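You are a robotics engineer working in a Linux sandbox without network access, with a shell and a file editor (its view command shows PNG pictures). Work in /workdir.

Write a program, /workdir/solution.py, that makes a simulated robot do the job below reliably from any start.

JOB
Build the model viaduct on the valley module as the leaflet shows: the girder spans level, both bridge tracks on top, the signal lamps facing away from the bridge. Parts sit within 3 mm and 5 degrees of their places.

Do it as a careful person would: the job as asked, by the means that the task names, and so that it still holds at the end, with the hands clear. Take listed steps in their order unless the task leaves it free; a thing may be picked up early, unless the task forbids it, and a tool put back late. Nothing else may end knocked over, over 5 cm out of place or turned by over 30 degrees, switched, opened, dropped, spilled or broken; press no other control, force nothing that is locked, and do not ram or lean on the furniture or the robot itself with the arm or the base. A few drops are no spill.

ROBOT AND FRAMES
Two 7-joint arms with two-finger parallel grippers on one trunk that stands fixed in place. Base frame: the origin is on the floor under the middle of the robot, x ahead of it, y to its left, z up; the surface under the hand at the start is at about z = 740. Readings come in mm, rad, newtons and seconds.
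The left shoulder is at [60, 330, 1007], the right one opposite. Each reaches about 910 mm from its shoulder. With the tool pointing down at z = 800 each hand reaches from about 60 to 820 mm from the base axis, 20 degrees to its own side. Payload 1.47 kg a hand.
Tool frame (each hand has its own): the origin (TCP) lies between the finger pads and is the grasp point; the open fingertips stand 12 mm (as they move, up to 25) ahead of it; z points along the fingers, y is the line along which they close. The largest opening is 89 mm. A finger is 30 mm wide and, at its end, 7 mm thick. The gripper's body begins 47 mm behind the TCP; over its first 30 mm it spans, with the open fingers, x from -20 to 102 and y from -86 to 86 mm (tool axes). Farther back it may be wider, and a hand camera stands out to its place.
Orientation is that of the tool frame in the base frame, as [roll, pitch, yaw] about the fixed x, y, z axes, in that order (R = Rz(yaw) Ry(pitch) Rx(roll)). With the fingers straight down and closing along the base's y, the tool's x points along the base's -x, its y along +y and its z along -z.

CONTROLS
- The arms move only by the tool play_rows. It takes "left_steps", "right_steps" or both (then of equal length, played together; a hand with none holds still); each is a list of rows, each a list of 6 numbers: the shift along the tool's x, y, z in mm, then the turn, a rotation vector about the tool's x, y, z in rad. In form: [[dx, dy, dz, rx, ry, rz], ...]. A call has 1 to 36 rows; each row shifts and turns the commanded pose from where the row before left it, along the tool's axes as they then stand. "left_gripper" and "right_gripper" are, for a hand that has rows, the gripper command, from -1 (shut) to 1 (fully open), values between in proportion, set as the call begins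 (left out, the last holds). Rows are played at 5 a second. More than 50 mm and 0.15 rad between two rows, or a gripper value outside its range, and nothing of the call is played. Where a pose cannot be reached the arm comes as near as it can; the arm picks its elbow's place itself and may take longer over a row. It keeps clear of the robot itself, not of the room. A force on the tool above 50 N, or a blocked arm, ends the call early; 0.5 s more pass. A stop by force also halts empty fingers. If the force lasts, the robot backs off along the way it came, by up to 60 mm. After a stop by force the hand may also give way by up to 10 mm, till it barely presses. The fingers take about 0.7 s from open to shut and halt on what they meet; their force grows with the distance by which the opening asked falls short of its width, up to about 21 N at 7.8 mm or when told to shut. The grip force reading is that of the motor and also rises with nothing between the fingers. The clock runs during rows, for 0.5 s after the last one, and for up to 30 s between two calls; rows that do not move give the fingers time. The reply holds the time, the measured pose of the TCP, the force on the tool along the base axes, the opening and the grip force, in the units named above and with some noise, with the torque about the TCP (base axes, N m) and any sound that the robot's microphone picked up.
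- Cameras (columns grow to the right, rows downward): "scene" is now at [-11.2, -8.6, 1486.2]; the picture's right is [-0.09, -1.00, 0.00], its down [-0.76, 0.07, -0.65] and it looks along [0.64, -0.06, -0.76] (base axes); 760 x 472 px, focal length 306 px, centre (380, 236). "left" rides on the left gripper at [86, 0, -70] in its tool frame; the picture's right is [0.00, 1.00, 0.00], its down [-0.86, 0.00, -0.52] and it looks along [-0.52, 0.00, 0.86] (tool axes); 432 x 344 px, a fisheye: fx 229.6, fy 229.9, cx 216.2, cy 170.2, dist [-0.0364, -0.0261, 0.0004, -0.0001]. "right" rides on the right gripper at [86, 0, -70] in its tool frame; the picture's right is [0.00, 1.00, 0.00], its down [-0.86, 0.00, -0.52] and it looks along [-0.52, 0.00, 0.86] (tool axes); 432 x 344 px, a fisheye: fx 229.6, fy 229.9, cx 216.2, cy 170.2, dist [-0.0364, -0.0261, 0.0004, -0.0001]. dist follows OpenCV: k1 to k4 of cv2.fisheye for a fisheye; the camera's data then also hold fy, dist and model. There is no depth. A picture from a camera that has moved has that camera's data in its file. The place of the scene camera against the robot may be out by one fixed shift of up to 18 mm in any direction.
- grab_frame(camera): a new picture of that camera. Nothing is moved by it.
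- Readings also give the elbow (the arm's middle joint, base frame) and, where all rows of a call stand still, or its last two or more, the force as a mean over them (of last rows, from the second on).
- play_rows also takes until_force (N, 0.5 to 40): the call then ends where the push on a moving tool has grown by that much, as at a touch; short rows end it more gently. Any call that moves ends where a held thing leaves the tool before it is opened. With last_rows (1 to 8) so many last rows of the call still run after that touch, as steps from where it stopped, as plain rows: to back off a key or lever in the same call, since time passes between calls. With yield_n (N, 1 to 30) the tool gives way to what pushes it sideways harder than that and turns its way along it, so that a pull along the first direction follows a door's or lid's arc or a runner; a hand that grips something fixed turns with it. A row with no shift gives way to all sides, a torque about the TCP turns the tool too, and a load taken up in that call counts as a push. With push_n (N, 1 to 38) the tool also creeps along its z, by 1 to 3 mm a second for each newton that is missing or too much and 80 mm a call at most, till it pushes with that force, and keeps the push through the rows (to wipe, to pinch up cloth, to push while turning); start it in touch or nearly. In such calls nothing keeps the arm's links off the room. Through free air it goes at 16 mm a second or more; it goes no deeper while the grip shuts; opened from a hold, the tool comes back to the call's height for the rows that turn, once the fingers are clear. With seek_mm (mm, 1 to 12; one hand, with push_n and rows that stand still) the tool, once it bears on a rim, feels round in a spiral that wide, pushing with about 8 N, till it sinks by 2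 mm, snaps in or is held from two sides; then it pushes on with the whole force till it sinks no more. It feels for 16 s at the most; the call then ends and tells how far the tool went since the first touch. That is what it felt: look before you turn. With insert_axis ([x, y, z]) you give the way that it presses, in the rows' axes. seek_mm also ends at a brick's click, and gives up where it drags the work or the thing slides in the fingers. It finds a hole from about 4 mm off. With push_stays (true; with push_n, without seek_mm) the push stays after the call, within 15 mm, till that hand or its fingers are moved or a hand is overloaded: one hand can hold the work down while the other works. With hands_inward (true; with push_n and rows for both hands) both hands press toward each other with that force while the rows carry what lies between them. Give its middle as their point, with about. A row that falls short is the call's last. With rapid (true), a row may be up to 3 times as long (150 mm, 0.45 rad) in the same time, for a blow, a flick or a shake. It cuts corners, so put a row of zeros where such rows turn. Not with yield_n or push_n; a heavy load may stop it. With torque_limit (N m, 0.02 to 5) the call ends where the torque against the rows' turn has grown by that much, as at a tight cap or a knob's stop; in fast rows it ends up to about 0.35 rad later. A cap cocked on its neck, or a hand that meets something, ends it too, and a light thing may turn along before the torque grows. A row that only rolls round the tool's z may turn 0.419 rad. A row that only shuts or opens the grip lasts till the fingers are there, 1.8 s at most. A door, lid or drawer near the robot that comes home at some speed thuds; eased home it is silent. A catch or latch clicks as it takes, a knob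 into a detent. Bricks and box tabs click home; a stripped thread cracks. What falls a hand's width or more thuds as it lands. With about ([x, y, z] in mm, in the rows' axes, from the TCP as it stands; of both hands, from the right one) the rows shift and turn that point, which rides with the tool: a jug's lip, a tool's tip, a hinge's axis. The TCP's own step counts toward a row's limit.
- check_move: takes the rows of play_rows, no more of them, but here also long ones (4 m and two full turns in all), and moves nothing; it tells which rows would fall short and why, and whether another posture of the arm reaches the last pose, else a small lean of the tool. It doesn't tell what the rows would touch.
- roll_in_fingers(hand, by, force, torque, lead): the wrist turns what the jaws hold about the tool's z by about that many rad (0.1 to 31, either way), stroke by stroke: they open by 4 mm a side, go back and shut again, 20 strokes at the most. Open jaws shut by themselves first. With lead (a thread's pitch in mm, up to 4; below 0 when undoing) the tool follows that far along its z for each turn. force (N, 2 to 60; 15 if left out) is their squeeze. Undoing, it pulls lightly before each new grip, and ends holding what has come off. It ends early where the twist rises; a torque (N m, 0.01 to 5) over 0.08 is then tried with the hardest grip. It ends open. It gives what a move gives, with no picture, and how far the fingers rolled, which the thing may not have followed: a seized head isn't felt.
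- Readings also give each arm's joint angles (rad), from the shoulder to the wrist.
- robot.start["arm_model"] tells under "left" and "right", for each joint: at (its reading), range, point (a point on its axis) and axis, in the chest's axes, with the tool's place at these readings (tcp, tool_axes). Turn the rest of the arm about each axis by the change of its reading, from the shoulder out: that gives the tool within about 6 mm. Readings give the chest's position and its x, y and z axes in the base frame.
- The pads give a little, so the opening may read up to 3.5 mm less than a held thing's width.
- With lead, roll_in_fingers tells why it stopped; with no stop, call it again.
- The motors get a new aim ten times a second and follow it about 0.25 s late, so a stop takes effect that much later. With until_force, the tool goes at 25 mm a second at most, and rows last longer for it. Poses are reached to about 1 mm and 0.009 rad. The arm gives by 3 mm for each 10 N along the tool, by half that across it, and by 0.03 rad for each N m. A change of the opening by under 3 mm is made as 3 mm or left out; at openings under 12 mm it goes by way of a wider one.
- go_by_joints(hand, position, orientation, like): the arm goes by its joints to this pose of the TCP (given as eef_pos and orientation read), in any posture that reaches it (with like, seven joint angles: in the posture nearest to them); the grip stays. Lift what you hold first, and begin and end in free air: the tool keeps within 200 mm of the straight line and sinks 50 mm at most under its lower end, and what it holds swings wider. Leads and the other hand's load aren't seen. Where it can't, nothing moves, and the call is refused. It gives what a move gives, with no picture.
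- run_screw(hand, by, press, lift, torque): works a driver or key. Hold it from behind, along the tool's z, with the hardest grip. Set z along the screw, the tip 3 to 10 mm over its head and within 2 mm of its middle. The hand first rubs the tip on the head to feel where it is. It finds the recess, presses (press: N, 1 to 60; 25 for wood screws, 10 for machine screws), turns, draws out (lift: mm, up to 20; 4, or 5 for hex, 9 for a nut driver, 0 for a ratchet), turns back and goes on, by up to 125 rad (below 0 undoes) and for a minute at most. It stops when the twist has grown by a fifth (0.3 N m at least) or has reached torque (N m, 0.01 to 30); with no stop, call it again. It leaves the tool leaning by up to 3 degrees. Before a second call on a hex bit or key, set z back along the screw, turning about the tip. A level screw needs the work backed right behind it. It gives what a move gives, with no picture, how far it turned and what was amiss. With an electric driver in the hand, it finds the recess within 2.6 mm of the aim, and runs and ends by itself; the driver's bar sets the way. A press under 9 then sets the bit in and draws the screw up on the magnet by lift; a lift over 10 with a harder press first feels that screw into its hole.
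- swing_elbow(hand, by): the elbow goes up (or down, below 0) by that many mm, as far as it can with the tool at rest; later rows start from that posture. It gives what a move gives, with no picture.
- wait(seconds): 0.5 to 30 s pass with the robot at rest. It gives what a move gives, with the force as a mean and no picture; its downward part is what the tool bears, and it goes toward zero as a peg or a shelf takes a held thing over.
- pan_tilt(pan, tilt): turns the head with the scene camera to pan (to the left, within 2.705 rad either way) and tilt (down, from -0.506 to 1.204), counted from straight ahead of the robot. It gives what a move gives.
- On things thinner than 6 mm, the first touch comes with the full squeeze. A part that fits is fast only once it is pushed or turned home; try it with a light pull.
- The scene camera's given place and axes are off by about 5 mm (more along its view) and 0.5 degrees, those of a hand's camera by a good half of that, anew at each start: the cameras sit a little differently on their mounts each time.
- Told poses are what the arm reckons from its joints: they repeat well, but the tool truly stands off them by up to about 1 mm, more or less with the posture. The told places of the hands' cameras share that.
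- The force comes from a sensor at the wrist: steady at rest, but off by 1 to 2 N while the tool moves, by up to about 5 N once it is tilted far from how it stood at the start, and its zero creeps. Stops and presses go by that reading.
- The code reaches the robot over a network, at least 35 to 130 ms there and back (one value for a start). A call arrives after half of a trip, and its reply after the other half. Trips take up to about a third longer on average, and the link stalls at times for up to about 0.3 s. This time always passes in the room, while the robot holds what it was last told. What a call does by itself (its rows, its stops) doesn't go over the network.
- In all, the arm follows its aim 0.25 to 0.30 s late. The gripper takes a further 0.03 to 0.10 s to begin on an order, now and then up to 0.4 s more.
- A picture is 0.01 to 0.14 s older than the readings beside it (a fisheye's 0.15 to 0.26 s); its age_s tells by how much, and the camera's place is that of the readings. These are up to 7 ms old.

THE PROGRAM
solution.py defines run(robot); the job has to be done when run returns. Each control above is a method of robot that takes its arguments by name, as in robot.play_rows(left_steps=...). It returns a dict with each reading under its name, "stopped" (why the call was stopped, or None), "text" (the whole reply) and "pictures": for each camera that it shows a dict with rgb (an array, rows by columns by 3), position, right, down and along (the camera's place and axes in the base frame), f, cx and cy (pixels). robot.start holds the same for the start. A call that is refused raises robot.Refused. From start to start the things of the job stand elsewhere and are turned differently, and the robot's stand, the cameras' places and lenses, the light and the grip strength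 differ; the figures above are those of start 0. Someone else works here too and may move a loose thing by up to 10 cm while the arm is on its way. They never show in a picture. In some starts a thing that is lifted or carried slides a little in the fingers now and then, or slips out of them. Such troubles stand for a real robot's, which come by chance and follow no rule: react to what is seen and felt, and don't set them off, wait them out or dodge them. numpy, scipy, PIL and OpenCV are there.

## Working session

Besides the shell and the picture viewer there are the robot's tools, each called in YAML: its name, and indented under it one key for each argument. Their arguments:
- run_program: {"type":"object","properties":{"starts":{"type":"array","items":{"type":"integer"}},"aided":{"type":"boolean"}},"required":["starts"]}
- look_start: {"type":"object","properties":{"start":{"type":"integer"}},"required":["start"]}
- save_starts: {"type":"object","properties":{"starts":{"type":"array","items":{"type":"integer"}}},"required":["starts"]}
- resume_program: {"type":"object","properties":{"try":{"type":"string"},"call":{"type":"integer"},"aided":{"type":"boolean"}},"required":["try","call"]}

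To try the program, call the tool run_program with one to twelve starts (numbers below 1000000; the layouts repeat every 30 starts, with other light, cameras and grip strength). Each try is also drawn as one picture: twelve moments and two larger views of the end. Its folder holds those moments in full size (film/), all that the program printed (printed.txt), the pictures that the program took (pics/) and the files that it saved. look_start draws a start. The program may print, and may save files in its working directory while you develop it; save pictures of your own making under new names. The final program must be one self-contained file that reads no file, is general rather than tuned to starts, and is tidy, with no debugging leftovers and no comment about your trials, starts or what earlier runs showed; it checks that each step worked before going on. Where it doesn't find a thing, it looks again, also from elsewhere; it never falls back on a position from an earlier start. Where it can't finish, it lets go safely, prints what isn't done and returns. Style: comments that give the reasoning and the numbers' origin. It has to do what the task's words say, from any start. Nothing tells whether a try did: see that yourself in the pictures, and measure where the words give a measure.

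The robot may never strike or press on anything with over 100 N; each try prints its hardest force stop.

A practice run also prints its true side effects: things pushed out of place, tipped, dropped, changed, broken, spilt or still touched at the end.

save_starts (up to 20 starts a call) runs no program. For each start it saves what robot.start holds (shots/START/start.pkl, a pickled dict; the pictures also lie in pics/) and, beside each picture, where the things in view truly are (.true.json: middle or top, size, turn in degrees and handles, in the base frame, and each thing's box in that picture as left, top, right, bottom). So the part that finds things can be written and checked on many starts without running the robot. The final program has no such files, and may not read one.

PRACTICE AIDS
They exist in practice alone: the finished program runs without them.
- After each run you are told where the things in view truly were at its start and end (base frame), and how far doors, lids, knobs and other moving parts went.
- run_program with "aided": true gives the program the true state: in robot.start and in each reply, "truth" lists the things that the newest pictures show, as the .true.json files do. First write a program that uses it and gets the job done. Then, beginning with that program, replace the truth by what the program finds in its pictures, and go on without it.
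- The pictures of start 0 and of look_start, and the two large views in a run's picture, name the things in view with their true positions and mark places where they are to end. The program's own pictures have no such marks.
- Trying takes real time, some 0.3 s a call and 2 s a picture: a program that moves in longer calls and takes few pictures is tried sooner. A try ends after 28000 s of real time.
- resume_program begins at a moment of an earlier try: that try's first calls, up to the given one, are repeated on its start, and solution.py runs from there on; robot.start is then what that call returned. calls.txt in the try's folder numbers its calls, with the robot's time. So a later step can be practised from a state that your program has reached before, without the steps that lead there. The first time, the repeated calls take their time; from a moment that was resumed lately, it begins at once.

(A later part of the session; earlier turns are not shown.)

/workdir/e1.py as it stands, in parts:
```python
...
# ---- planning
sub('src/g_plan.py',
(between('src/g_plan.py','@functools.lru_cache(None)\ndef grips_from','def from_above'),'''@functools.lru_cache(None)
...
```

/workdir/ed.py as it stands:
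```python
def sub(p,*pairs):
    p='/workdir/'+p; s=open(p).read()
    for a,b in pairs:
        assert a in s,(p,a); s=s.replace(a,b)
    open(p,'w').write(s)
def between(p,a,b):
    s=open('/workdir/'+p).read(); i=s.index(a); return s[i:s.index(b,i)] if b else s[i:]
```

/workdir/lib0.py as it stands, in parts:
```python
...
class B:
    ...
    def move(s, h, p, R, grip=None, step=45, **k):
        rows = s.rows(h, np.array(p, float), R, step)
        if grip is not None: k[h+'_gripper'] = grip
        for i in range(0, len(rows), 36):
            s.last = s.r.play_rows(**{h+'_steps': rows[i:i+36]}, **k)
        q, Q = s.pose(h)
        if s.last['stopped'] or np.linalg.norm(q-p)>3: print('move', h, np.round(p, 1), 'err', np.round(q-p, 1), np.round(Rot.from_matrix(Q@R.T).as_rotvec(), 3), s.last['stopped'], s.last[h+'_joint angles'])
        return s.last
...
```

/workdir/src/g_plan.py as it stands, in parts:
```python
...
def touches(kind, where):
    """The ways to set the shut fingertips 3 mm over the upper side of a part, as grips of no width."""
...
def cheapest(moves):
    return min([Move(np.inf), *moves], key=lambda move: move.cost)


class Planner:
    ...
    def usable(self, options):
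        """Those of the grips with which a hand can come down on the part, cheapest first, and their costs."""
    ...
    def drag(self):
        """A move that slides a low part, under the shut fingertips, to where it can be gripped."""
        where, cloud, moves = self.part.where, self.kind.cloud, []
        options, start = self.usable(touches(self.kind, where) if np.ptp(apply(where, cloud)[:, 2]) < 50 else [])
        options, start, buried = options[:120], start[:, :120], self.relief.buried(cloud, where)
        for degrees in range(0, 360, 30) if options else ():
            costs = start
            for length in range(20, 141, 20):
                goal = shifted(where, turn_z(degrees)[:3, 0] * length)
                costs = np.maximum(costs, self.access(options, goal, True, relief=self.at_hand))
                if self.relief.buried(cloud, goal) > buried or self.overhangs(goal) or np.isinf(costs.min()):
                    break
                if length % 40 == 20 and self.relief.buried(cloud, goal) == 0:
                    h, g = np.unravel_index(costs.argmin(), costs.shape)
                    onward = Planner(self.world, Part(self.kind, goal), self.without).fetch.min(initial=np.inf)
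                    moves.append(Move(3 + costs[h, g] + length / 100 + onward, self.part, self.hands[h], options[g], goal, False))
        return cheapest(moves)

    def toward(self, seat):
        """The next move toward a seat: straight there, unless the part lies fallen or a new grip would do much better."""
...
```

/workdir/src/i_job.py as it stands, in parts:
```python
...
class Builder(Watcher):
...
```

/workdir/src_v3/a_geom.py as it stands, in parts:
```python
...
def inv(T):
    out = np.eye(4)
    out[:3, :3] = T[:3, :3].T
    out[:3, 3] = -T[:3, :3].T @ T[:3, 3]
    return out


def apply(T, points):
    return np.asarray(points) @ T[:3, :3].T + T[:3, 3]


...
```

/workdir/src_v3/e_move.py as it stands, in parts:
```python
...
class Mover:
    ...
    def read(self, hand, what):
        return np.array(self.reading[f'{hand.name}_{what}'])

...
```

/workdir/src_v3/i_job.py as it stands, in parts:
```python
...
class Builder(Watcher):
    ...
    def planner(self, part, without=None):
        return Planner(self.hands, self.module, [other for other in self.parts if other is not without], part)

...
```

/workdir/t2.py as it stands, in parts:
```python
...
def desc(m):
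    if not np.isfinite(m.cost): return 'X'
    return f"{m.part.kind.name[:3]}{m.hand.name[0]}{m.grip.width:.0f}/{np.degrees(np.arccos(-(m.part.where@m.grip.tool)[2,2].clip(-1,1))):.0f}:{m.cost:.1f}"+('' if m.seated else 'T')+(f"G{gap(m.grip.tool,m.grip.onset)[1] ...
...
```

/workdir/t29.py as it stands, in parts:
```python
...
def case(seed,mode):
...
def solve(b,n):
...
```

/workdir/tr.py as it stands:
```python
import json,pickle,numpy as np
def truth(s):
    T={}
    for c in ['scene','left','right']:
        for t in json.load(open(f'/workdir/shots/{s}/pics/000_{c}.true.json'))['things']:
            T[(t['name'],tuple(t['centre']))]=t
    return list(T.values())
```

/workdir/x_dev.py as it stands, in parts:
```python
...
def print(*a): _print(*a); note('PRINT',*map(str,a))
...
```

```bash
cd /workdir && cat src/i_job.py; cat x_dev.py x_drop.py mk.py
```

```text
# ---------------------------------------------------------------- the job

def track_entry(place, module):
    """The poses by which a track goes into its seat.

    Both tracks together have under 2 mm of play between the abutments. So the outer end goes down
    first, 3 mm short, and slides up to the abutment; then the inner end, 12 mm higher so far, follows.
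    """
    out = np.sign(place[:3, 0] @ (place - module)[:3, 3])
    end = pose((out * TRACK.high[0], 0, 0))
    return [place @ end @ pose((out * on, 0, up)) @ turn_y(out * degrees) @ inv(end)
            for on, up, degrees in ((-3, 11, 4), (-3, 1, 4), (1, 1, 4), (1, 1, 0), (1, -1.5, 0))]


class Builder(Watcher):

    # ------------------------------------------------------------ taking a part

    def approach(self, move):
        """Brings the fingers down round a part, or to just over it."""
        hand, part, grip = move.hand, move.part, move.grip
        self.relief = relief_of(self.module, self.parts)
        self.fingers(hand, grip.opening)
        tips = height_of(gripper_cloud(grip.opening), part.where @ grip.onset)
        close = apply(part.where, part.kind.corners)[:, 2].max() - TABLE + 12 - tips
        # Someone may move the part while the arm is on its way, so it is looked at from high up and again from close by.
        high = max(40, CARRY - tips, close)
        self.travel(hand, shifted(part.where @ grip.onset, (0, 0, high)))
        view = self.look(hand)
        self.check_neighbours(view, part.where)
        self.stale = not self.confirm(part, view)
        if not self.stale and high > close + 13:
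            self.stale = bool(self.lower(hand, shifted(part.where @ grip.onset, (0, 0, close)), step=8.0))
            self.stale |= not self.confirm(part, self.look(hand))
        if self.stale:
            raise Trouble(f'the {part.kind.name} has been moved')
        # Until the part is in the hand or has moved, this try counts as failed.
        self.stale = True
        self.failures.append((part.where @ grip.onset, grip.opening))
        self.lower(hand, part.where @ grip.onset, step=4.0, until_force=6)
        # The fingertips go to within 2 mm of what is under them, so a touch at the very end does no harm.
        if (self.tool(hand) - part.where @ grip.onset)[2, 3] > (2.5 if grip.width else 6):
            note('met', (self.tool(hand) - part.where @ grip.onset)[:3, 3], self.read(hand, 'wrist_force'), self.read(hand, 'moment') * 1000, self.reading['stopped'])
            raise Trouble(f'the fingers met something beside the {part.kind.name}')

    def drag(self, move):
        """Presses on a part with the fingertips and slides it along; they cling better than the table does."""
        hand, part = move.hand, move.part
        self.approach(move)
        self.lower(hand, shifted(self.commanded(hand), (0, 0, -8)), step=1.2, until_force=3)
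        # The arm gives by 3 mm for 10 N, so 2 mm more make a push of about 6 N.
        pressed, shift = shifted(self.commanded(hand), (0, 0, -2)), (move.goal - part.where)[:3, 3]
        self.slide(hand, pressed, shifted(pressed, shift), step=4.0, until_force=16)
        part.where = shifted(part.where, (self.tool(hand) - pressed)[:3, 3] * (1, 1, 0) - 2 * unit(shift))
        self.draw_up(hand)
        self.examine(part, 0.56)
        if part not in self.parts or np.linalg.norm(part.middle - apply(move.goal, part.kind.middle)) > np.linalg.norm(shift) / 2:
            raise Trouble(f'the {part.kind.name} did not follow the fingers')
        self.failures.pop()
        self.stale = False

    def pick(self, move):
        hand, part, grip = move.hand, move.part, move.grip
        self.approach(move)
        dx, _, dz = (inv(part.where @ grip.onset) @ self.tool(hand))[:3, 3]
        self.fingers(hand, 0)
        note('shut', self.read(hand, 'width'), self.read(hand, 'gripper_force'), self.read(hand, 'wrist_force'))
        if not max(1.0, grip.width - 3.6) < self.read(hand, 'width') < min(grip.width + 5, grip.opening - 2):
            self.fingers(hand, grip.opening)
            raise Trouble(f'the fingers did not close on the {part.kind.name}')
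        self.parts.remove(part)
        self.failures.pop()
        self.relief, self.stale = relief_of(self.module, self.parts), False
        hand.part, hand.hold, hand.grip = part, inv(grip.tool @ pose((dx, 0, dz))), grip
        hand.looks, hand.balks, part.step = None, [], None
        self.sight(hand)
        if stopped := self.rise(hand, max(40, CARRY - height_of(part.kind.cloud, part.where))):
            raise Trouble(f'lifting the {part.kind.name}: {stopped}')

    # ------------------------------------------------------------ setting a part down

    def sight(self, hand):
        """Looks at the held part. Gives the picture and the hold as it appears there."""
        view, kind = self.look(hand), hand.part.kind
        hold, support, slid = find_in_hand(kind, hand.hold, hand.looks, view, self.solids())
        note('hold', (inv(hand.hold) @ hold)[:3, 3], np.degrees(turn_of(inv(hand.hold) @ hold)), support, 'SLID' * slid)
        hand.hold, hand.looks = hold if slid else hand.hold, looks_of(kind, view.tool @ hold, view)
        view.in_front.append((kind.shape, view.tool @ hold))
        return view, hold

    def line_up(self, hand, goal, seated, height):
        """Holds the part square at a height over its place. Gives that place, and the tool's pose that would set it there."""
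        for _ in range(3):
            (view, hold), place = self.sight(hand), goal
            if seated:
                place = site_shift(view, goal, self.built()) @ goal
            else:
                self.check_neighbours(view, goal)
            tool, held = place @ inv(hold), self.tool(hand) @ hold
            room = self.relief.room(gripper_cloud(release_opening(hand.grip)), tool)[0]
            if (room < 0 or np.isnan(hand.inverse(tool)[0, 0])) and len(hand.balks) < 3:
                hand.balks.append(goal[:3, 3])
                raise Trouble(f'the {hand.part.kind.name} has slid too far in the fingers')
            off = inv(place) @ held
            # The arm ignores turns under 0.009 rad, so small ones are left: what counts is where the part's foot lands.
            askew = np.abs(turn_of(off))
            note('off', off[:3, 3], turn_of(off) * 1000)
            if np.linalg.norm((held - place)[:2, 3]) < 4 and askew.max() < 0.02 and askew[2] * hand.part.kind.high[0] < 0.5:
                tool[:3, :3], tool[:3, 3] = self.commanded(hand)[:3, :3], self.tool(hand)[:3, 3] + place[:3, 3] - held[:3, 3]
                break
            # A wider swing out and back gets the arm to make even a small turn.
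            over = shifted(place, (0, 0, height))
            self.slide(hand, shifted(over, (0, 0, 3)) @ turn_z(1.2) @ inv(hold), over @ inv(hold), step=6.0)
        return place, tool

    def seat(self, hand, goal):
        """Lowers the held part into its seat from pause to pause. Where it catches, it tries again a little to the side."""
        kind = hand.part.kind
        heights = (approach_height(kind, goal), *kind.pauses, -1.5)
        self.travel(hand, shifted(goal @ inv(hand.hold), (0, 0, heights[0])))
        for upper, lower in zip(heights, heights[1:]):
            # The hand's camera judges worst along the pads, so most tries go that way.
            for along, across in ((0, 0), (1, 0), (-1, 0), (0, 0.9), (0, -0.9), (2.2, 0), (-2.2, 0), (0, 0)):
                place, tool = self.line_up(hand, goal, True, upper)
                aside = across * tool[:3, 1] + along * np.cross(tool[:3, 1], Z)
                way = track_entry(place, self.module) if kind is TRACK and lower < 0 else [shifted(place, (0, 0, lower))]
                stopped = self.lower(hand, *[shifted(p @ inv(place) @ tool, aside) for p in way], step=1.2 if upper < 32 else 4.0, until_force=8)
                above = self.tool(hand)[2, 3] - tool[2, 3]
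                note('down', lower, (self.tool(hand) - tool)[:3, 3], bool(stopped), self.read(hand, 'wrist_force'), self.read(hand, 'moment') * 1000)
                # A part that has caught stands at least 4.7 mm high, the depth of a track's keel.
                if above < max(3.2, lower + 2.5):
                    break
                self.rise(hand, max(3, upper - above))
            else:
                self.stale = True
                raise Trouble(f'the {kind.name} does not go in')

    def stand(self, hand, goal):
        """Lowers the held part till it bears on the table."""
        self.travel(hand, shifted(goal @ inv(hand.hold), (0, 0, CARRY)))
        _, tool = self.line_up(hand, goal, False, CARRY)
        if not self.lower(hand, shifted(tool, (0, 0, 12)), step=4.0, until_force=5):
            self.lower(hand, shifted(tool, (0, 0, -2)), step=1.2, until_force=5)
        note('down', (self.tool(hand) - tool)[:3, 3])
        if self.tool(hand)[2, 3] > tool[2, 3] + 5 and len(hand.balks) < 3:
            hand.balks.append(goal[:3, 3])
            self.stale = True
            raise Trouble(f'something lies where the {hand.part.kind.name} was to stand')

    def draw_up(self, hand):
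        self.rise(hand, max(40, CARRY - height_of(self.cloud(hand), self.tool(hand))))

    def set_down(self, hand, goal, seated):
        """Brings the held part to its place, lets go and looks whether it stands there."""
        part = hand.part
        (self.seat if seated else self.stand)(hand, goal)
        hand.part, part.where = None, goal
        self.fingers(hand, release_opening(hand.grip))
        self.draw_up(hand)
        self.parts.append(part)
        self.examine(part, 0.56)
        if part not in self.parts:
            raise Trouble(f'the {part.kind.name} did not stay where it was put')
        if seated and part.step is None:
            raise Trouble(f'the {part.kind.name} does not sit right')

    # ------------------------------------------------------------ the leaflet's steps

    def ways(self, part, seat, without=()):
        """The best move that brings a part toward a seat, or with no seat out of the way. Makeshifts are tried last."""
        best = Move(np.inf)
        for bold in (False, True):
            planner = Planner(self, part, without, bold)
            best = cheapest([best, planner.to_table(avoid=[part.middle]) if seat is None else planner.toward(seat)])
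            if best.cost < 8:
                return best
        return cheapest([best, planner.drag()])

    def plan(self, step):
        """The next move toward a step: with a part that goes there, or with another that is in the way."""
        kind, seat = STEPS[step][0], self.seat_of(step)
        # A part that lies astray comes first; otherwise seats and parts both go from left to right.
        loose = sorted((part for part in self.parts if part.kind is kind and part.step is None),
                       key=lambda part: (stands(part.where), -part.where[1, 3]))
        for part in loose:
            others = [other for other in self.parts if other is not part]
            on_top = lying_over(kind, part.where, others) + lying_over(kind, seat, others)
            move = self.ways(max(on_top, key=lambda other: other.middle[2]), None) if on_top else self.ways(part, seat)
            if np.isfinite(move.cost):
                return move
        for part in loose:
            def distance(other):
                return min(other.kind.hull.distance(apply(inv(other.where), [part.middle, seat[:3, 3]])))

            # The nearest neighbours are taken away, as few as will do.
            near = sorted((other for other in self.parts if other is not part and distance(other) < 130), key=distance)
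            for without in [[other] for other in near] + [near[:count] for count in range(2, len(near) + 1)]:
                if np.isfinite(self.ways(part, seat, without).cost):
                    top = without[0]
                    while on_top := lying_over(top.kind, top.where, [other for other in self.parts if other.middle[2] > top.middle[2]]):
                        top = on_top[0]
                    if np.isfinite((move := self.ways(top, None)).cost):
                        return move
        self.stale = True
        raise Trouble(f'no {kind.name} lies within reach')

    def recover(self):
        """Leaves the hands empty and clear after a trouble: what is still held is set down on the table."""
        self.call('wait', seconds=1.0)
        for hand in self.hands:
            if height_of(self.cloud(hand), self.tool(hand)) < 160:
                self.draw_up(hand)
            if hand.part is not None:
                # With no better place, it goes back to where it came from.
                goal = Planner(self, hand.part).to_table(avoid=hand.balks).goal
                self.set_down(hand, hand.part.where if goal is None else goal, False)

    def advance(self):
        """Makes one move toward the first open step."""
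        move = self.plan(self.open_steps()[0])
        note('MOVE', move.part.kind.name, move.hand.name, move.cost, move.grip.width, np.degrees(np.arccos(-(move.part.where @ move.grip.tool)[2, 2].clip(-1, 1))), move.seated, self.reading['clock'])
        if move.grip.width:
            self.pick(move)
            self.set_down(move.hand, move.goal, move.seated)
        else:
            self.drag(move)
        # A fallen part may have leant on the one that was taken away.
        for part in list(self.parts):
            if part.step is None and part is not move.part and not stands(part.where):
                self.examine(part, 0.56)

    def build(self):
        """Takes the steps in their order and surveys the finished viaduct once more. Gives up where a trouble keeps coming back."""
        troubles, troubled = collections.Counter(), False
        for _ in range(80):
            try:
                if troubled:
                    self.recover()
                    troubled = False
                if self.stale or self.missing():
                    self.survey()
                if not self.open_steps():
                    return
                self.advance()
                self.stale |= not self.open_steps()
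            except Trouble as trouble:
                print(trouble)
                troubled, key = True, (str(trouble), len(self.open_steps()))
                troubles[key] += 1
                if troubles[key] > 3:
                    return

    def withdraw(self):
        """Sets down what is still held and parks both arms."""
        for _ in range(5):
            try:
                if any(hand.part for hand in self.hands):
                    self.recover()
                for hand in self.hands:
                    self.travel(hand, hand.parking)
                return
            except Trouble as trouble:
                print(trouble)


def run(robot):
    builder = Builder(robot)
    builder.build()
    builder.withdraw()
    for step in builder.open_steps():
        print(f'Not done: step {step + 1} ({STEPS[step][0].name}).')
import pickle,traceback,time
_LOG=open('notes.txt','w'); _REC=[]
def _f(a):
    if isinstance(a,str) or isinstance(a,(bool,int,np.bool_)): return str(a)
    a=np.asarray(a,float)
    return f'{float(a):.2f}' if a.ndim==0 else '['+' '.join(f'{v:.1f}' for v in a)+']'
def note(*a):
    _LOG.write(('\n' if a[0] in('MOVE','survey','module','PRINT') else '\n  ' if a[0] in ('alt','down','shut','left','confirm','built','found','place') else ' | ')+' '.join(map(_f,a))); _LOG.flush()
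_print=print
def print(*a): _print(*a); note('PRINT',*map(str,a))
class Spy:
    def __init__(s,r): s.r=r; s.start=r.start; s.Refused=r.Refused; s.pic=None; s.n=0
    def __getattr__(s,n):
        def f(**k):
            o=getattr(s.r,n)(**k); s.n+=1
            if n=='grab_frame': s.pic=o
            elif o['stopped'] and 'as much as was asked' not in o['stopped']: note('PRINT','call',s.n,n,o['stopped'][:100],o['left_eef_pos'],o['right_eef_pos'])
            if 'heard' in o['text'] or 'sound' in o['text']: note('PRINT','call',s.n,str([l for l in o['text'].split('\n') if 'heard' in l or 'sound' in l]))
            return o
        return f
_look=Builder.look
def _spy_look(self,hand):
    v=_look(self,hand); o=self.robot.pic
    _REC.append(dict(pic=o['pictures'][hand.name],truth=o.get('truth'),hand=hand.name,tool=v.tool,corr=hand.correction.copy(),opening=self.opening(hand),module=self.module,call=self.robot.n,
        parts=[(p.kind.name,p.where,p.step is not None) for p in self.parts],held=hand.part and hand.part.kind.name,hold=hand.hold))
    note('#'+str(len(_REC)-1)); return v
Builder.look=_spy_look
_run=run
def run(robot):
    try: _run(Spy(robot))
    except Exception: _print(traceback.format_exc()[-100:]); note('PRINT',traceback.format_exc())
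    pickle.dump(_REC,open('rec.pkl','wb')); _LOG.write('\n'); _LOG.close()
# dev only: lets parts fall at random moments of their carriage, to exercise the recovery
_rng=np.random.default_rng(); _DROPS=[0]
_rise=Builder.rise; _line=Builder.line_up
def _let_fall(self,hand):
    _DROPS[0]+=1; note('PRINT','DROP',hand.part.kind.name,np.round(self.tool(hand)[:3,3]).tolist())
    way=unit(_rng.normal(size=3)*(1,1,0)); R=self.tool(hand)[:3,:3]
    turn=_rng.normal(size=3)*0.05
    self.robot.play_rows(**{f'{hand.name}_steps':[[*((way*_rng.uniform(0,6))@R).tolist(),*turn.clip(-.08,.08).tolist()]]*3,f'{hand.name}_gripper':(hand.grip.width+14)/44.5-1}); hand.aim=None
    self.fingers(hand,0)
def _drop_rise(self,hand,h):
    if hand.part and h>60 and self.tool(hand)[0,3]>self.module[0,3]-135 and _DROPS[0]<DROP_MAX and _rng.random()<DROP_P.get(hand.part.kind.name[:3],0) and not getattr(self,'_just',0):
        self._just=2; _rise(self,hand,_rng.uniform(.4,1.1)*h); _let_fall(self,hand)
    return _rise(self,hand,h)
def _drop_line(self,hand,goal,seated,height):
    if seated and height>33 and _DROPS[0]<DROP_MAX and _rng.random()<DROP_M*DROP_P.get(hand.part.kind.name[:3],0) and not getattr(self,'_just',0):
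        self._just=2; self.slide(hand,shifted(self.tool(hand),(_rng.uniform(-25,8),_rng.uniform(-15,15),_rng.uniform(0,12)))); _let_fall(self,hand)
    return _line(self,hand,goal,seated,height)
_sd=Builder.set_down
def _drop_sd(self,hand,goal,seated):
    _sd(self,hand,goal,seated)
    if seated: self._just=0
Builder.rise=_drop_rise; Builder.line_up=_drop_line; Builder.set_down=_drop_sd
DROP_MAX=5; DROP_M=0.8; DROP_P=dict(abu=.25,sho=.25,tal=.25,med=.25,gir=.15,bri=.25,sig=.4)
import sys,glob
# usage: mk.py [extra files]; concatenates src and dev extras into solution.py
src=''.join(open(f).read() for f in sorted(glob.glob('/workdir/src/[a-y]_*.py')))
for f in sys.argv[1:]: src+='\n\n'+open(f).read()
open('/workdir/solution.py','w').write(src)
compile(src,'solution.py','exec'); print(len(src.splitlines()),'lines')
```

```bash
cd /workdir && cat t29.py t27.py t1.py dev.py; tail -30 of; ls runs
```

```text
# planner feasibility for displaced (mode m) or fallen (mode f) parts
exec(open('/workdir/t2.py').read().split("if __name__")[0])
import os
if os.path.exists('lay.pkl'): LAY=pickle.load(open('lay.pkl','rb'))
else:
    LAY=[]
    for s in range(30):
        st,M,parts=layout(s); LAY.append(({k:v for k,v in st.items() if k!='pictures'},M,[(p.kind.name,p.where) for p in parts]))
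    pickle.dump(LAY,open('lay.pkl','wb'))
def case(seed,mode):
    rng=np.random.default_rng(seed); st,M,P=LAY[rng.integers(30)]; n=int(rng.integers(13))
    b=Builder.__new__(Builder); b.hands=[Hand(st,h) for h in('left','right')]; b.module=M; b.failures=[]; b.parts=[Part(BYNAME[k],w) for k,w in P]
    def first(i): return sorted([p for p in b.parts if p.kind is STEPS[i][0] and p.step is None],key=lambda p:-p.where[1,3])[0]
    if len(P)<13: return None
    for i in range(n): p=first(i); p.where,p.step=b.seat_of(i),i
    p=first(n); k=p.kind; others=[(q.kind.hull,q.where) for q in b.parts if q is not p]
    for _ in range(200):
        a=rng.uniform(0,6.283); way=np.array([np.cos(a),np.sin(a),0])
        if mode=='m': W=shifted(p.where,way*rng.uniform(15,100))@turn_z(rng.uniform(-14,14)); lim=(10,7)
        else:
            rests=sum(k.rests,[]); rest=rests[rng.integers(len(rests))]; rest=pose((0,0,-apply(rest,k.cloud)[:,2].min()))@pose(-apply(rest,k.middle)*(1,1,0))@rest
            t=rng.uniform(0,1)**2; c=p.where[:2,3]*(1-t)+b.seat_of(n)[:2,3]*t+way[:2]*rng.uniform(0,90); W=on_table(*c,rng.uniform(0,360))@rest; lim=(0.5,0.5)
        C=apply(W,k.cloud); L=apply(inv(M),C)
        if L[:,0].min()>-215 and L[:,1].min()>-400 and min(MODULE.distance(L).min(),Solid(BENCH).distance(L).min())>lim[0] and min(s.distance(apply(inv(w),C)).min() for s,w in others)>lim[1]: break
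    else: return None
    p.where=W; return b,n,p,MODULE.distance(L).min()
def solve(b,n):
    o=[]
    for _ in range(8):
        try: m=b.plan(n)
        except Trouble: return o+['X']
        o.append(desc(m)); m.part.where=m.goal; m.part.step=None
        if m.seated:
            m.part.step=n; return o
    return o+['X']
if __name__=='__main__':
  mode=sys.argv[1]
  for seed in eval(sys.argv[2]):
    c=case(seed,mode)
    if c is None: continue
    b,n,p,wall=c; t=time.time(); W=inv(b.module)@p.where; o=solve(b,n)
    # the other part of the kind may have been taken instead
    while o[-1]!='X' and p.step is None and n<12 and STEPS[n+1][0] is p.kind: n+=1; o+=solve(b,n)
    print(seed,p.kind.name[:3],apply(W,p.kind.middle).astype(int),'up',np.rint(W[2,:3]).astype(int),f'wall{wall:.0f}',*o,f'{time.time()-t:.0f}s',flush=True)
# regression over all recorded surveys that hold a fallen part
exec(open('/workdir/dev.py').read())
import sys,os
def cases():
    out=[]
    for run in sorted(os.listdir('runs')):
        if run[:3]<'012' or not os.path.exists(f'runs/{run}/rec.pkl'): continue
        try: R=pickle.load(open(f'runs/{run}/rec.pkl','rb'))
        except Exception: continue
        ok=[r['module'] is not None and r['opening']>85 and all(b for _,_,b in r['parts']) and bool(r['truth']) for r in R]; seen=set()
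        i=0
        while i<len(R):
            j=i
            while j<len(R) and ok[j] and j-i<20: j+=1
            if j-i>=15:
                M=R[j-1]['module']; F=[]
                for t in truths(R,range(i,j)):
                    k=KINDS[t['name']]
                    if t['centre'][2]>700 and (t['tilt']>3 or t['foot_top_z'][0]>742) and min(np.linalg.norm(apply(M@pose(at),k.middle)-t['centre']) for kk,at,_ in STEPS if kk is k)>8 and tuple(t['centre']) not in seen:
                        F.append(t); seen.add(tuple(t['centre']))
                if F: out.append((run,i,j,F))
            i=max(j,i+1)
    return out
if sys.argv[1]=='make':
    C=cases(); pickle.dump(C,open('cases.pkl','wb')); print(len(C)); sys.exit()
C=pickle.load(open('cases.pkl','rb'))
for n in eval(sys.argv[1]):
    if n>=len(C): break
    run,i,j,F=C[n]; R=rec(run); V=[R[a]['view'] for a in range(i,j)]; M=R[j-1]['module']; P=[(BYNAME[a],w) for a,w,_ in R[j-1]['parts']]; del R
    others=[(MODULE,M)]+[(k.shape,w) for k,w in P]; M,_=calibrate(V,M,others[1:]); others[0]=(MODULE,M)
    wanted=collections.Counter(k for k,_,_ in STEPS)-collections.Counter(k for k,_ in P); t0=time.time()
    finds,places=search(V,M,wanted,others,[(k,M@pose(at)@turn_z(a)) for k,at,a in STEPS if all(np.linalg.norm(w[:3,3]-apply(M,at))>5 for _,w in P)])
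    for t in F:
        k=KINDS[t['name']]; c=np.array(t['centre'],float)
        d,f=min([(np.linalg.norm(apply(f.where,k.middle)-c),f) for f in finds if f.kind is k],key=lambda a:a[0],default=(999,None))
        print(n,run,i,k.name[:3],apply(inv(M),c).astype(int),f"t{t['tilt']}",f'OK {f.support:.2f} d{d:.0f} t{np.degrees(np.arccos(f.where[2,2])):.0f}' if d<8 else f'MISS d{d:.0f} place{min([np.linalg.norm((p-c)[:2]) for p in places]+[999]):.0f}',f'{len(finds)}/{sum(wanted.values())} {time.time()-t0:.0f}s',flush=True)
exec(open('/workdir/dev.py').read())
import sys
for run in sys.argv[1:]:
    R=rec(run); idx=range(1,21); V=[R[i]['view'] for i in idx]
    M,sup=calibrate(V,R[1]['module']); T=[(KINDS[t['name']],on_table(*t['centre'][:2],t['yaw'])) for t in truths(R,idx)]
    t=time.time(); o=[]
    for s,k,W in search(V,M,collections.Counter(k for k,_,_ in STEPS),[(MODULE,M)],[])[0]:
        d,P=min([(np.linalg.norm(W[:2,3]-P[:2,3]),P) for kk,P in T if kk is k],key=lambda a:a[0]); a=(yaw(W)-yaw(P)+90)%(360/len(k.turns))-90
        if s<0.66 or d>2.4 or abs(a)>2 or not stands(W): o.append(f'{k.name[:3]}{s*100:.0f}'+(f'({d:.1f},{a:.0f})' if d>2.4 or abs(a)>2 else '')+'L'*(not stands(W)))
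        else: o.append('.')
    print(run,len(o),*o,round(time.time()-t),'s')
import glob,pickle,vz,time
for _f in sorted(glob.glob('/workdir/src/[a-y]_*.py')): exec(compile(open(_f).read(),_f,'exec'))
np.set_printoptions(precision=1,suppress=True,linewidth=160)
def wire(im,v,solid,T,s,col=(0,255,0)):
    for b in solid.blocks:
        for i,j,_,_ in EDGES:
            P=apply(T,b[i]+np.outer(np.linspace(0,1,12),b[j]-b[i])); C=apply(inv(v.place),P)
            if C[:,2].min()<5: continue
            cv2.polylines(im,[((v.project(P)+.5)*s*16).astype(np.int32)],False,col,1,cv2.LINE_AA,4)
def canvas(v,s=2): return cv2.resize(v.rgb.astype(np.uint8),None,fx=s,fy=s,interpolation=cv2.INTER_CUBIC)
def dots(im,g,x,s):
    if len(g.points):
        for p,q in zip(g.pixels(x),g.support(x)): cv2.circle(im,tuple(((p+.5)*s*16).astype(int)),18,(int(255*(1-q)),int(255*q),0),-1,cv2.LINE_AA,4)
KINDS={'short stone pier':SHORT,'medium stone pier':MEDIUM,'tall stone pier':TALL,'stone abutment':ABUTMENT,'girder span':SPAN,'bridge track':TRACK,'track signal':SIGNAL}
class H_:
    def __init__(s,n): s.name=n; s.correction=np.zeros(6)
def load_views(run):
    L=pickle.load(open(run+'/log.pkl','rb')); H={n:H_(n) for n in('left','right')}; V=[]; T={}
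    for tag,cam,o,r in L:
        for t in o.get('truth',[]):
            if t['name'] in KINDS: T[tuple(t['centre'])]=(KINDS[t['name']],on_table(*t['centre'][:2],t['yaw']))
        v=View(o['pictures'][cam]); v.tag=tag
        if cam=='scene': S=v; continue
        v.hand=H[cam]; v.in_front=[(gripper(round(r[cam+'_width'])),v.told@inv(MOUNT))]; V.append(v)
    return S,V,H,list(T.values())
def yaw(T): return np.degrees(np.arctan2(T[1,0],T[0,0]))
BYNAME={k.name:k for k in KINDS.values()}
class Rec(dict):
    def __missing__(r,key):
        assert key=='view'
        v=View(r['pic']); v.tool=r['tool']; v.place=nudged(v.told,r['corr']); v.in_front=[(gripper(r['opening']),v.told@inv(MOUNT))]; v.hand=_HH[r['hand']]
        if KEEP: r['view']=v
        return v
_HH={n:H_(n) for n in('left','right')}; KEEP=False
def rec(run): return [Rec(r) for r in pickle.load(open(f'/workdir/runs/{run}/rec.pkl','rb'))]
def show(R,idx,name='a',s=1.5,n=3,over=True,crop=None):
    ims=[]
    for i in idx:
        r=R[i]; v=r['view']; im=canvas(v,s)
        if over and r['held']: wire(im,v,BYNAME[r['held']].hull,v.tool@r['hold'],s,(255,255,0))
        im=np.ascontiguousarray(im[::-1,::-1])
        if crop: im=np.ascontiguousarray(im[int(crop[1]*s):int(crop[3]*s),int(crop[0]*s):int(crop[2]*s)])
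        cv2.putText(im,str(i),(5,20),0,.7,(0,255,255),2); ims.append(im)
    vz.save(name,vz.tile(ims,n))
def note(*a): pass
def truths(R,idx):
    T={}
    for i in idx:
        for t in R[i]['truth'] or []:
            if t['name'] in KINDS: T[tuple(t['centre'])]=t
    return list(T.values())
341 gir [-83 -57  10] up [0 0 1] wall8 girr3/0:1.5 0s
343 bri [-139  -89   15] up [ 0 -1  0] wall75 X 0s
345 gir [  48 -267   14] up [ 0 -1  0] wall25 X 0s
347 tal [-143  306   19] up [0 1 0] wall82 tall24/30:3.7T talr38/0:0.5 2s
349 med [ -8 282  12] up [-1  0  0] wall15 medl38/10:3.0T medl38/45:3.2T medr38/10:0.5 4s
351 gir [ -18 -266   14] up [ 0 -1  0] wall26 sigr14/0:0.3T girr20/60:8.7T girr28/45:3.3T girr28/0:0.3 6s
353 bri [-153  -67   15] up [ 0 -1  0] wall92 X 0s
355 sho [-152 -301   12] up [1 0 0] wall67 shor38/45:3.1T shol38/0:0.4 1s
357 tal [ 25 273  49] up [0 0 1] wall27 tall38/30:2.0 0s
359 gir [-54 329  43] up [1 0 0] wall84 girl28/60:3.4T girl28/0:0.3 2s
361 med [-37 262  41] up [0 0 1] wall12 medl24/20:1.5 0s
363 sig [-109 -153    6] up [0 1 0] wall29 sigr8/30:7.7T sigr8/45:4.6T sigr14/0:0.4 2s
365 bri [-143   36   15] up [0 1 0] wall31 bril31/10:1.5 X 1s
367 med [-47 306  12] up [-1  0  0] wall32 medl38/20:3.4T medl38/45:3.1T medr38/0:0.4 3s
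369 bri [-152  -88   15] up [ 0 -1  0] wall45 X 0s
371 med [147 261  12] up [1 0 0] wall52 X 0s
373 sig [-164 -307    6] up [ 0 -1  0] wall88 sigr8/30:4.9T sigr14/0:0.4 1s
375 sig [ -14 -311    6] up [0 1 0] wall45 sigr8/30:8.8T sigr14/0:0.4 1s
377 med [106 335  12] up [-1  0  0] wall73 medl38/0:2.9T medl38/45:3.1T medr38/0:0.4 2s
379 gir [ -41 -322   10] up [0 0 1] wall56 girr28/0:0.3 0s
381 bri [-119  -96   15] up [0 1 0] wall38 X 0s
383 abu [ 88 381  19] up [ 0 -1  0] wall122 abul24/0:5.6T abur24/60:6.3T abul38/10:1.7 3s
385 med [-81 156  41] up [0 0 1] wall18 medr38/0:0.4 0s
387 med [ 12 327  12] up [1 0 0] wall61 medl38/45:3.2T medr38/0:0.4 1s
389 abu [-88 219  30] up [0 0 1] wall17 abur11/0:2.6T abul38/0:0.8 0s
391 abu [-79 254  12] up [1 0 0] wall15 abul38/45:5.9T abul38/0:0.8 1s
393 med [-45 338  19] up [0 1 0] wall72 medl24/45:4.3T medr38/0:0.4 2s
395 abu [ 93 258  19] up [ 0 -1  0] wall30 abul24/45:9.9T abul24/30:5.7T abul38/0:0.9 3s
397 gir [-87 132  43] up [1 0 0] wall23 girl28/45:4.1T girl28/0:0.3 2s
399 gir [ -85 -236   14] up [0 1 0] wall13 girr20/30:8.5T girl28/45:3.0T girr28/0:0.3 4s
002_start1
004_start0
005_start0
006_start0
007_start0
008_start0
009_start0
010_start0
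011_start0
012_start30
012_start31
012_start32
013_start23
014_start23
015_start2
016_start2
016_start3
016_start4
016_start5
017_start2
017_start3
017_start5
017_start6
017_start7
017_start8
018_start10
018_start9
019_start11
019_start12
019_start13
019_start14
019_start15
019_start16
019_start17
019_start18
020_start19
020_start20
020_start21
020_start22
021_start22
021_start24
021_start25
021_start26
021_start27
021_start28
021_start29
021_start33
021_start34
021_start35
022_start34
023_start36
023_start37
023_start38
023_start39
023_start40
023_start41
024_start38
025_start38
```

```bash
cd /workdir && cat t2.py | head -30; export OMP_NUM_THREADS=1; (timeout 500 python3 t29.py m "range(0,200)" > om 2>&1 &) ; timeout 500 python3 t29.py f "range(0,160)" > of2 2>&1; echo; wc -l om of2; grep -c X om of2; grep X om; grep -v '^[0-9]* bri' of2 | grep X; awk '{print $NF}' of2 | sort -n | tail -5; tail -3 om
```

```text
exec(open('/workdir/dev.py').read())
import tr,sys
def layout(s):
    st=pickle.load(open(f'shots/{s}/start.pkl','rb'))
    W,_=find_module(View(st['pictures']['scene']),on_table(600,0,0),250,10)
    M=on_table(round((W[0,3]-547)/50)*50+547,round((W[1,3]+40)/50)*50-40,0)
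    return st,M,[Part(KINDS[t['name']],on_table(*t['centre'][:2],t['yaw'])) for t in tr.truth(s) if t['name'] in KINDS]
def desc(m):
    if not np.isfinite(m.cost): return 'X'
    return f"{m.part.kind.name[:3]}{m.hand.name[0]}{m.grip.width:.0f}/{np.degrees(np.arccos(-(m.part.where@m.grip.tool)[2,2].clip(-1,1))):.0f}:{m.cost:.1f}"+('' if m.seated else 'T')+(f"G{gap(m.grip.tool,m.grip.onset)[1]:.0f}" if gap(m.grip.tool,m.grip.onset)[1]>1 else '')
if __name__=='__main__':
  for s in range(int(sys.argv[1]),30,2):
    st,M,parts=layout(s); hands=[Hand(st,n) for n in('left','right')]; o=[]; t=time.time()
    for n,(kind,at,turn) in enumerate(STEPS):
        seat=M@pose(at)@turn_z(turn)
        c=sorted([p for p in parts if p.kind is kind and p.step is None],key=lambda p:-p.where[1,3])
        if not c: o.append('-'); continue
        assert not lying_over(kind,seat,[p for p in parts if p is not c[0]]),n
        for _ in range(3):
            m=Planner(hands,M,parts,c[0]).toward(seat); o.append(desc(m) if m.cost>3.2 or not m.seated else '.')
            if m.seated or not np.isfinite(m.cost): break
            c[0].where=m.goal
        c[0].where=seat; c[0].step=n
    print(s,*o,round(time.time()-t))

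  99 om
  43 of2
 142 total
om:0
of2:0
4s
5s
6s
7s
7s
96 bri [-140  118    4] up [0 0 1] wall67 bril31/10:1.6 0s
97 gir [  -6 -300   10] up [0 0 1] wall48 girr28/20:1.3 0s
98 sig [-175 -243   40] up [0 0 1] wall117 sigr14/0:0.4 0s
```

```bash
cd /workdir; tail -5 of2; ps aux | grep t29 | head; tail -2 om; wc -l om
```

```text
    if not from_above(rest @ self.tools).any() or np.isinf(arrive.min()):
                                                           ~~~~~~~~~~^^
    return umr_minimum(a, axis, None, out, keepdims, initial, where)
ValueError: zero-size array to reduction operation minimum which has no identity
agent     6950  0.0  0.0   7696  3188 ?        S    05:07   0:00 timeout 500 python3 t29.py m range(0,200)
agent     6980  0.0  0.0   4320  2636 ?        S    05:07   0:00 grep t29
112 abu [-173 -250   30] up [0 0 1] wall108 abur38/0:1.0 0s
113 abu [ 96 383  30] up [0 0 1] wall133 abul38/0:1.0 0s
114 om
```

```bash
cd /workdir && python3 - <<'E'
from ed import *
sub('src/g_plan.py',("np.isinf(arrive.min()):\n            return best","np.isinf(arrive).all():\n            return best"))
E
export OMP_NUM_THREADS=1; timeout 560 python3 t29.py f "range(0,160)" > of2 2>&1; wc -l om of2; grep -c X om of2; grep X om; grep -v '^[0-9]* bri' of2 | grep X; awk '{print $NF}' of2 | sort -n | tail -5; tail -3 of2
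```

```text
  200 om
   50 of2
  250 total
om:0
of2:5
33s
51s
71s
78s
114s
47 bri [-165   85    4] up [0 0 1] wall98 bril31/0:1.1 0s
48 gir [-91 214  10] up [0 0 1] wall25 girl3/10:2.7G10 0s
49 med [ 55 260  41] up [0 0 1] wall10 medl24/10:1.1 0s
```

```bash
cd /workdir && awk '{t=$NF; sub("s","",t); if (t+0>10 || $0 ~ /X/) print}' of2; awk '{t=$NF; sub("s","",t); if (t+0>6) print}' om; cat > tp.py <<'E'
import sys; a=sys.argv[1:]; sys.argv=['x']
exec(open('t29.py').read().split("if __name__=='__main__':\n  mode")[0].replace("if __name__","if 0 and __name__"))
import cProfile,pstats,signal
b,n,p,wall=case(int(a[1]),a[0]); W=inv(b.module)@p.where
print(p.kind.name,apply(W,p.kind.middle),W[2,:3],wall)
def h(*_): raise KeyboardInterrupt
signal.signal(signal.SIGALRM,h); signal.alarm(60)
_w=Builder.ways
def w(self,part,seat,without=()):
    t=time.time(); m=_w(self,part,seat,without); print('ways',part.kind.name,seat is None,[o.kind.name for o in without],desc(m),round(time.time()-t,1),flush=True); return m
Builder.ways=w
pr=cProfile.Profile(); pr.enable()
try: print(solve(b,n))
except KeyboardInterrupt: pass
pr.disable(); pstats.Stats(pr).sort_stats('cumtime').print_stats(14)
E
OMP_NUM_THREADS=1 python3 tp.py f 50 | cut -c1-170
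```

```text
14 bri [-135 -180   15] up [ 0 -1  0] wall32 X 71s
17 bri [-136  -79   15] up [0 1 0] wall17 X 33s
27 bri [-179  166   15] up [ 0 -1  0] wall103 bril31/0:1.1 X 78s
29 abu [ 46 257  12] up [-1  0  0] wall7 abur38/10:1.7 girl3/10:2.8T abul0/35:5.0T abul38/0:4.2T abul38/30:4.8T abur38/0:0.9 22s
37 bri [-129   79   15] up [ 0 -1  0] wall52 bril31/0:1.1 X 114s
42 bri [-130  -99   15] up [ 0 -1  0] wall16 X 51s
45 gir [-75 -82  14] up [0 1 0] wall8 girr0/0:3.7T girr20/45:5.4T girr28/45:3.1T girr28/0:0.3 17sTraceback (most recent call last):
  File "/workdir/tp.py", line 2, in <module>
    exec(open('t29.py').read().split("if __name__=='__main__':\n  mode")[0].replace("if __name__","if 0 and __name__"))
    ~~~~^^^^^^^^^^^^^^^^^^^^^^^^^^^^^^^^^^^^^^^^^^^^^^^^^^^^^^^^^^^^^^^^^^^^^^^^^^^^^^^^^^^^^^^^^^^^^^^^^^^^^^^^^^^^^^^
  File "<string>", line 2, in <module>
  File "<string>", line 12, in <module>
IndexError: list index out of range
```

```bash
cd /workdir && sed -i 's/rests=sum(k.rests,\[\]); rest=/rests=sum(k.rests,[]) if k is not TRACK else UPRIGHT; rest=/' t29.py && cat > tp.py <<'E'
__name__='x'
exec(open('t29.py').read())
a=sys.argv[1:]
import cProfile,pstats,signal
b,n,p,wall=case(int(a[1]),a[0]); W=inv(b.module)@p.where
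print(p.kind.name,apply(W,p.kind.middle),W[2,:3],wall)
def h(*_): raise KeyboardInterrupt
signal.signal(signal.SIGALRM,h); signal.alarm(60)
_w=Builder.ways
def w(self,part,seat,without=()):
    t=time.time(); m=_w(self,part,seat,without); print('ways',part.kind.name,seat is None,[o.kind.name for o in without],desc(m),round(time.time()-t,1),flush=True); return m
Builder.ways=w
pr=cProfile.Profile(); pr.enable()
try: print(solve(b,n))
except KeyboardInterrupt: pass
pr.disable()
if len(a)>2: pstats.Stats(pr).sort_stats('cumtime').print_stats(14)
E
export OMP_NUM_THREADS=1; (timeout 560 python3 t29.py f "range(200,400)" > of3 2>&1 &) ; timeout 560 python3 t29.py f "range(50,200)" > of2 2>&1; wc -l of2 of3;  cat of2 of3 | awk '{t=$NF; sub("s","",t); if (t+0>20 || $0 ~ /X/) print}'
```

```text
  150 of2
  137 of3
  287 total
81 gir [ -7 263  14] up [0 1 0] wall25 girl0/20:4.2T girl0/0:3.6T girl20/45:5.5T girr28/45:3.1T girl3/0:2.2G10 girl28/0:0.3 36s
183 sig [ -86 -288    8] up [-1  0  0] wall28 sigr0/0:3.5T sigr0/0:3.5T sigr0/0:3.5T sigr0/0:3.5T sigr0/0:3.5T sigr0/0:3.5T sigr0/0:3.5T sigr0/0:3.5T X 72s
196 sig [-60 219  40] up [0 0 1] wall2 sigl14/20:0.9 X 5s
207 tal [-105  307   19] up [0 1 0] wall46 tall0/0:4.2T tall0/0:4.0T tall0/0:4.2T tall0/0:4.0T tall0/0:4.2T tall0/0:4.0T tall0/0:4.2T tall0/0:4.0T X 104s
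221 gir [-92 167  10] up [ 0  0 -1] wall8 girl0/20:4.7T girl0/20:4.5T girl28/10:3.6T girl28/45:7.2T girl3/45:4.2T girl28/0:0.3 27s
272 gir [-64 177  43] up [-1  0  0] wall1 girl3/0:1.5 girl28/0:0.4 girr28/0:0.4 X 25s
```

```bash
cd /workdir && export OMP_NUM_THREADS=1; (python3 tp.py f 183 | head -8 > o0; python3 tp.py f 196 >> o0) & (python3 tp.py f 207 | head -8 >o1; python3 tp.py f 272 >> o1); wait; cat o0 o1 | cut -c1-200; tail -1 of3;  awk '{t=$NF; sub("s","",t); if (t+0>20 || $0 ~ /X/) print}' of3 | tail -n +4
```

```text
signal [ -86.  -288.6    8. ] [-1.  0.  0.] 28.105202078471848
ways signal False [] sigr0/0:3.5T 13.0
ways signal False [] sigr0/0:3.5T 12.1
ways signal False [] sigr0/0:3.5T 10.9
ways signal False [] sigr0/0:3.5T 12.2
ways signal False [] sigr0/0:3.5T 11.1
signal [-60.7 219.5  40.5] [0. 0. 1.] 2.1947927468147554
ways signal False [] X 1.1
ways signal False [] sigl14/20:0.9 0.2
['sigl14/20:0.9']
tall pier [-105.2  307.1   19. ] [0. 1. 0.] 45.67070407466565
ways tall pier False [] tall0/0:4.2T 13.0
ways tall pier False [] tall0/0:4.0T 15.8
ways tall pier False [] tall0/0:4.2T 11.9
ways tall pier False [] tall0/0:4.0T 16.1
girder span [-64.6 177.8  43.3] [-1.  0.  0.] 0.8256286212993018
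ways girder span False [] X 3.0
ways girder span False [] girl3/0:1.5 0.4
['girl3/0:1.5']
336 sig [-197 -212   40] up [0 0 1] wall139 sigr14/0:0.4 0s
```

```bash
cd /workdir && python3 - <<'E'
from ed import *
sub('src/i_job.py',("        return cheapest([best, planner.drag()])\n","        return cheapest([best, planner.drag()])\n"))
sub('src/g_plan.py',('"""A move that slides a low part, under the shut fingertips, to where it can be gripped."""','"""A move that slides a low part, under the shut fingertips, to where it can be gripped so much better that this pays."""'),
("""        return cheapest(moves)

    def toward""","""        return cheapest(move for move in moves if move.cost < self.fetch.min(initial=np.inf))

    def toward"""),
("""        options, start = self.usable(touches(self.kind, where) if np.ptp(apply(where, cloud)[:, 2]) < 50 else [])""",
"""        worthwhile = np.ptp(apply(where, cloud)[:, 2]) < 50 and self.fetch.min(initial=np.inf) > 3
        options, start = self.usable(touches(self.kind, where) if worthwhile else [])"""))
E
export OMP_NUM_THREADS=1; (python3 t29.py f "[183,81,29]" > o0) & python3 t29.py f "[207,221,45]" > o1; wait; cat o0 o1; python3 t27.py make
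```

```text
183 sig [ -86 -288    8] up [-1  0  0] wall28 sigr14/30:8.2TG24 sigr14/0:0.4 4s
81 gir [ -7 263  14] up [0 1 0] wall25 girl0/20:4.2T girl20/45:8.1TG12 girl28/45:3.0T girl3/0:2.2G10 girl28/0:0.3 20s
29 abu [ 46 257  12] up [-1  0  0] wall7 abur38/10:1.7 girl3/10:2.8T abul0/35:5.0T abul38/0:4.2T abul38/30:4.8T abur38/0:0.9 21s
207 tal [-105  307   19] up [0 1 0] wall46 tall24/45:9.6TG24 talr38/0:0.5 7s
221 gir [-92 167  10] up [ 0  0 -1] wall8 girl28/30:9.7T girl3/45:4.2T girl28/0:0.3 11s
45 gir [-75 -82  14] up [0 1 0] wall8 girr0/0:3.7T girr20/45:5.4T girr28/45:3.1T girr28/0:0.3 15s
23
```

```bash
cd /workdir && export OMP_NUM_THREADS=1; (timeout 570 python3 t27.py "range(0,23,2)" > o0 2>&1) & timeout 570 python3 t27.py "range(1,23,2)" > o1 2>&1; wait; sort -n o0 o1
```

```text
0 017_start2 65 gir [ -72 -241   14] t90 OK 0.85 d1 t90 5/5 63s
1 017_start5 60 med [-141  146   16] t97 OK 0.75 d2 t97 8/9 91s
2 017_start6 82 med [  0 -57  39] t125 MISS d999 place999 7/7 16s
3 019_start13 49 abu [   5 -104   50] t113 OK 0.84 d2 t113 12/12 97s
4 020_start19 26 abu [ 70 355  12] t90 OK 0.82 d1 t90 13/13 173s
5 020_start19 78 abu [-66  -4  13] t88 OK 0.78 d2 t88 12/12 194s
6 020_start20 30 abu [-127    0   17] t76 OK 0.86 d1 t75 13/13 134s
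7 020_start20 77 abu [-134  -43   12] t90 OK 0.82 d0 t90 13/13 100s
8 020_start20 123 sho [ 146 -346   19] t90 OK 0.82 d1 t89 11/11 69s
9 021_start25 44 tal [ 68 381  19] t90 OK 0.83 d1 t90 10/10 55s
10 021_start28 39 sho [-31   1  31] t102 OK 0.77 d2 t102 11/11 79s
```

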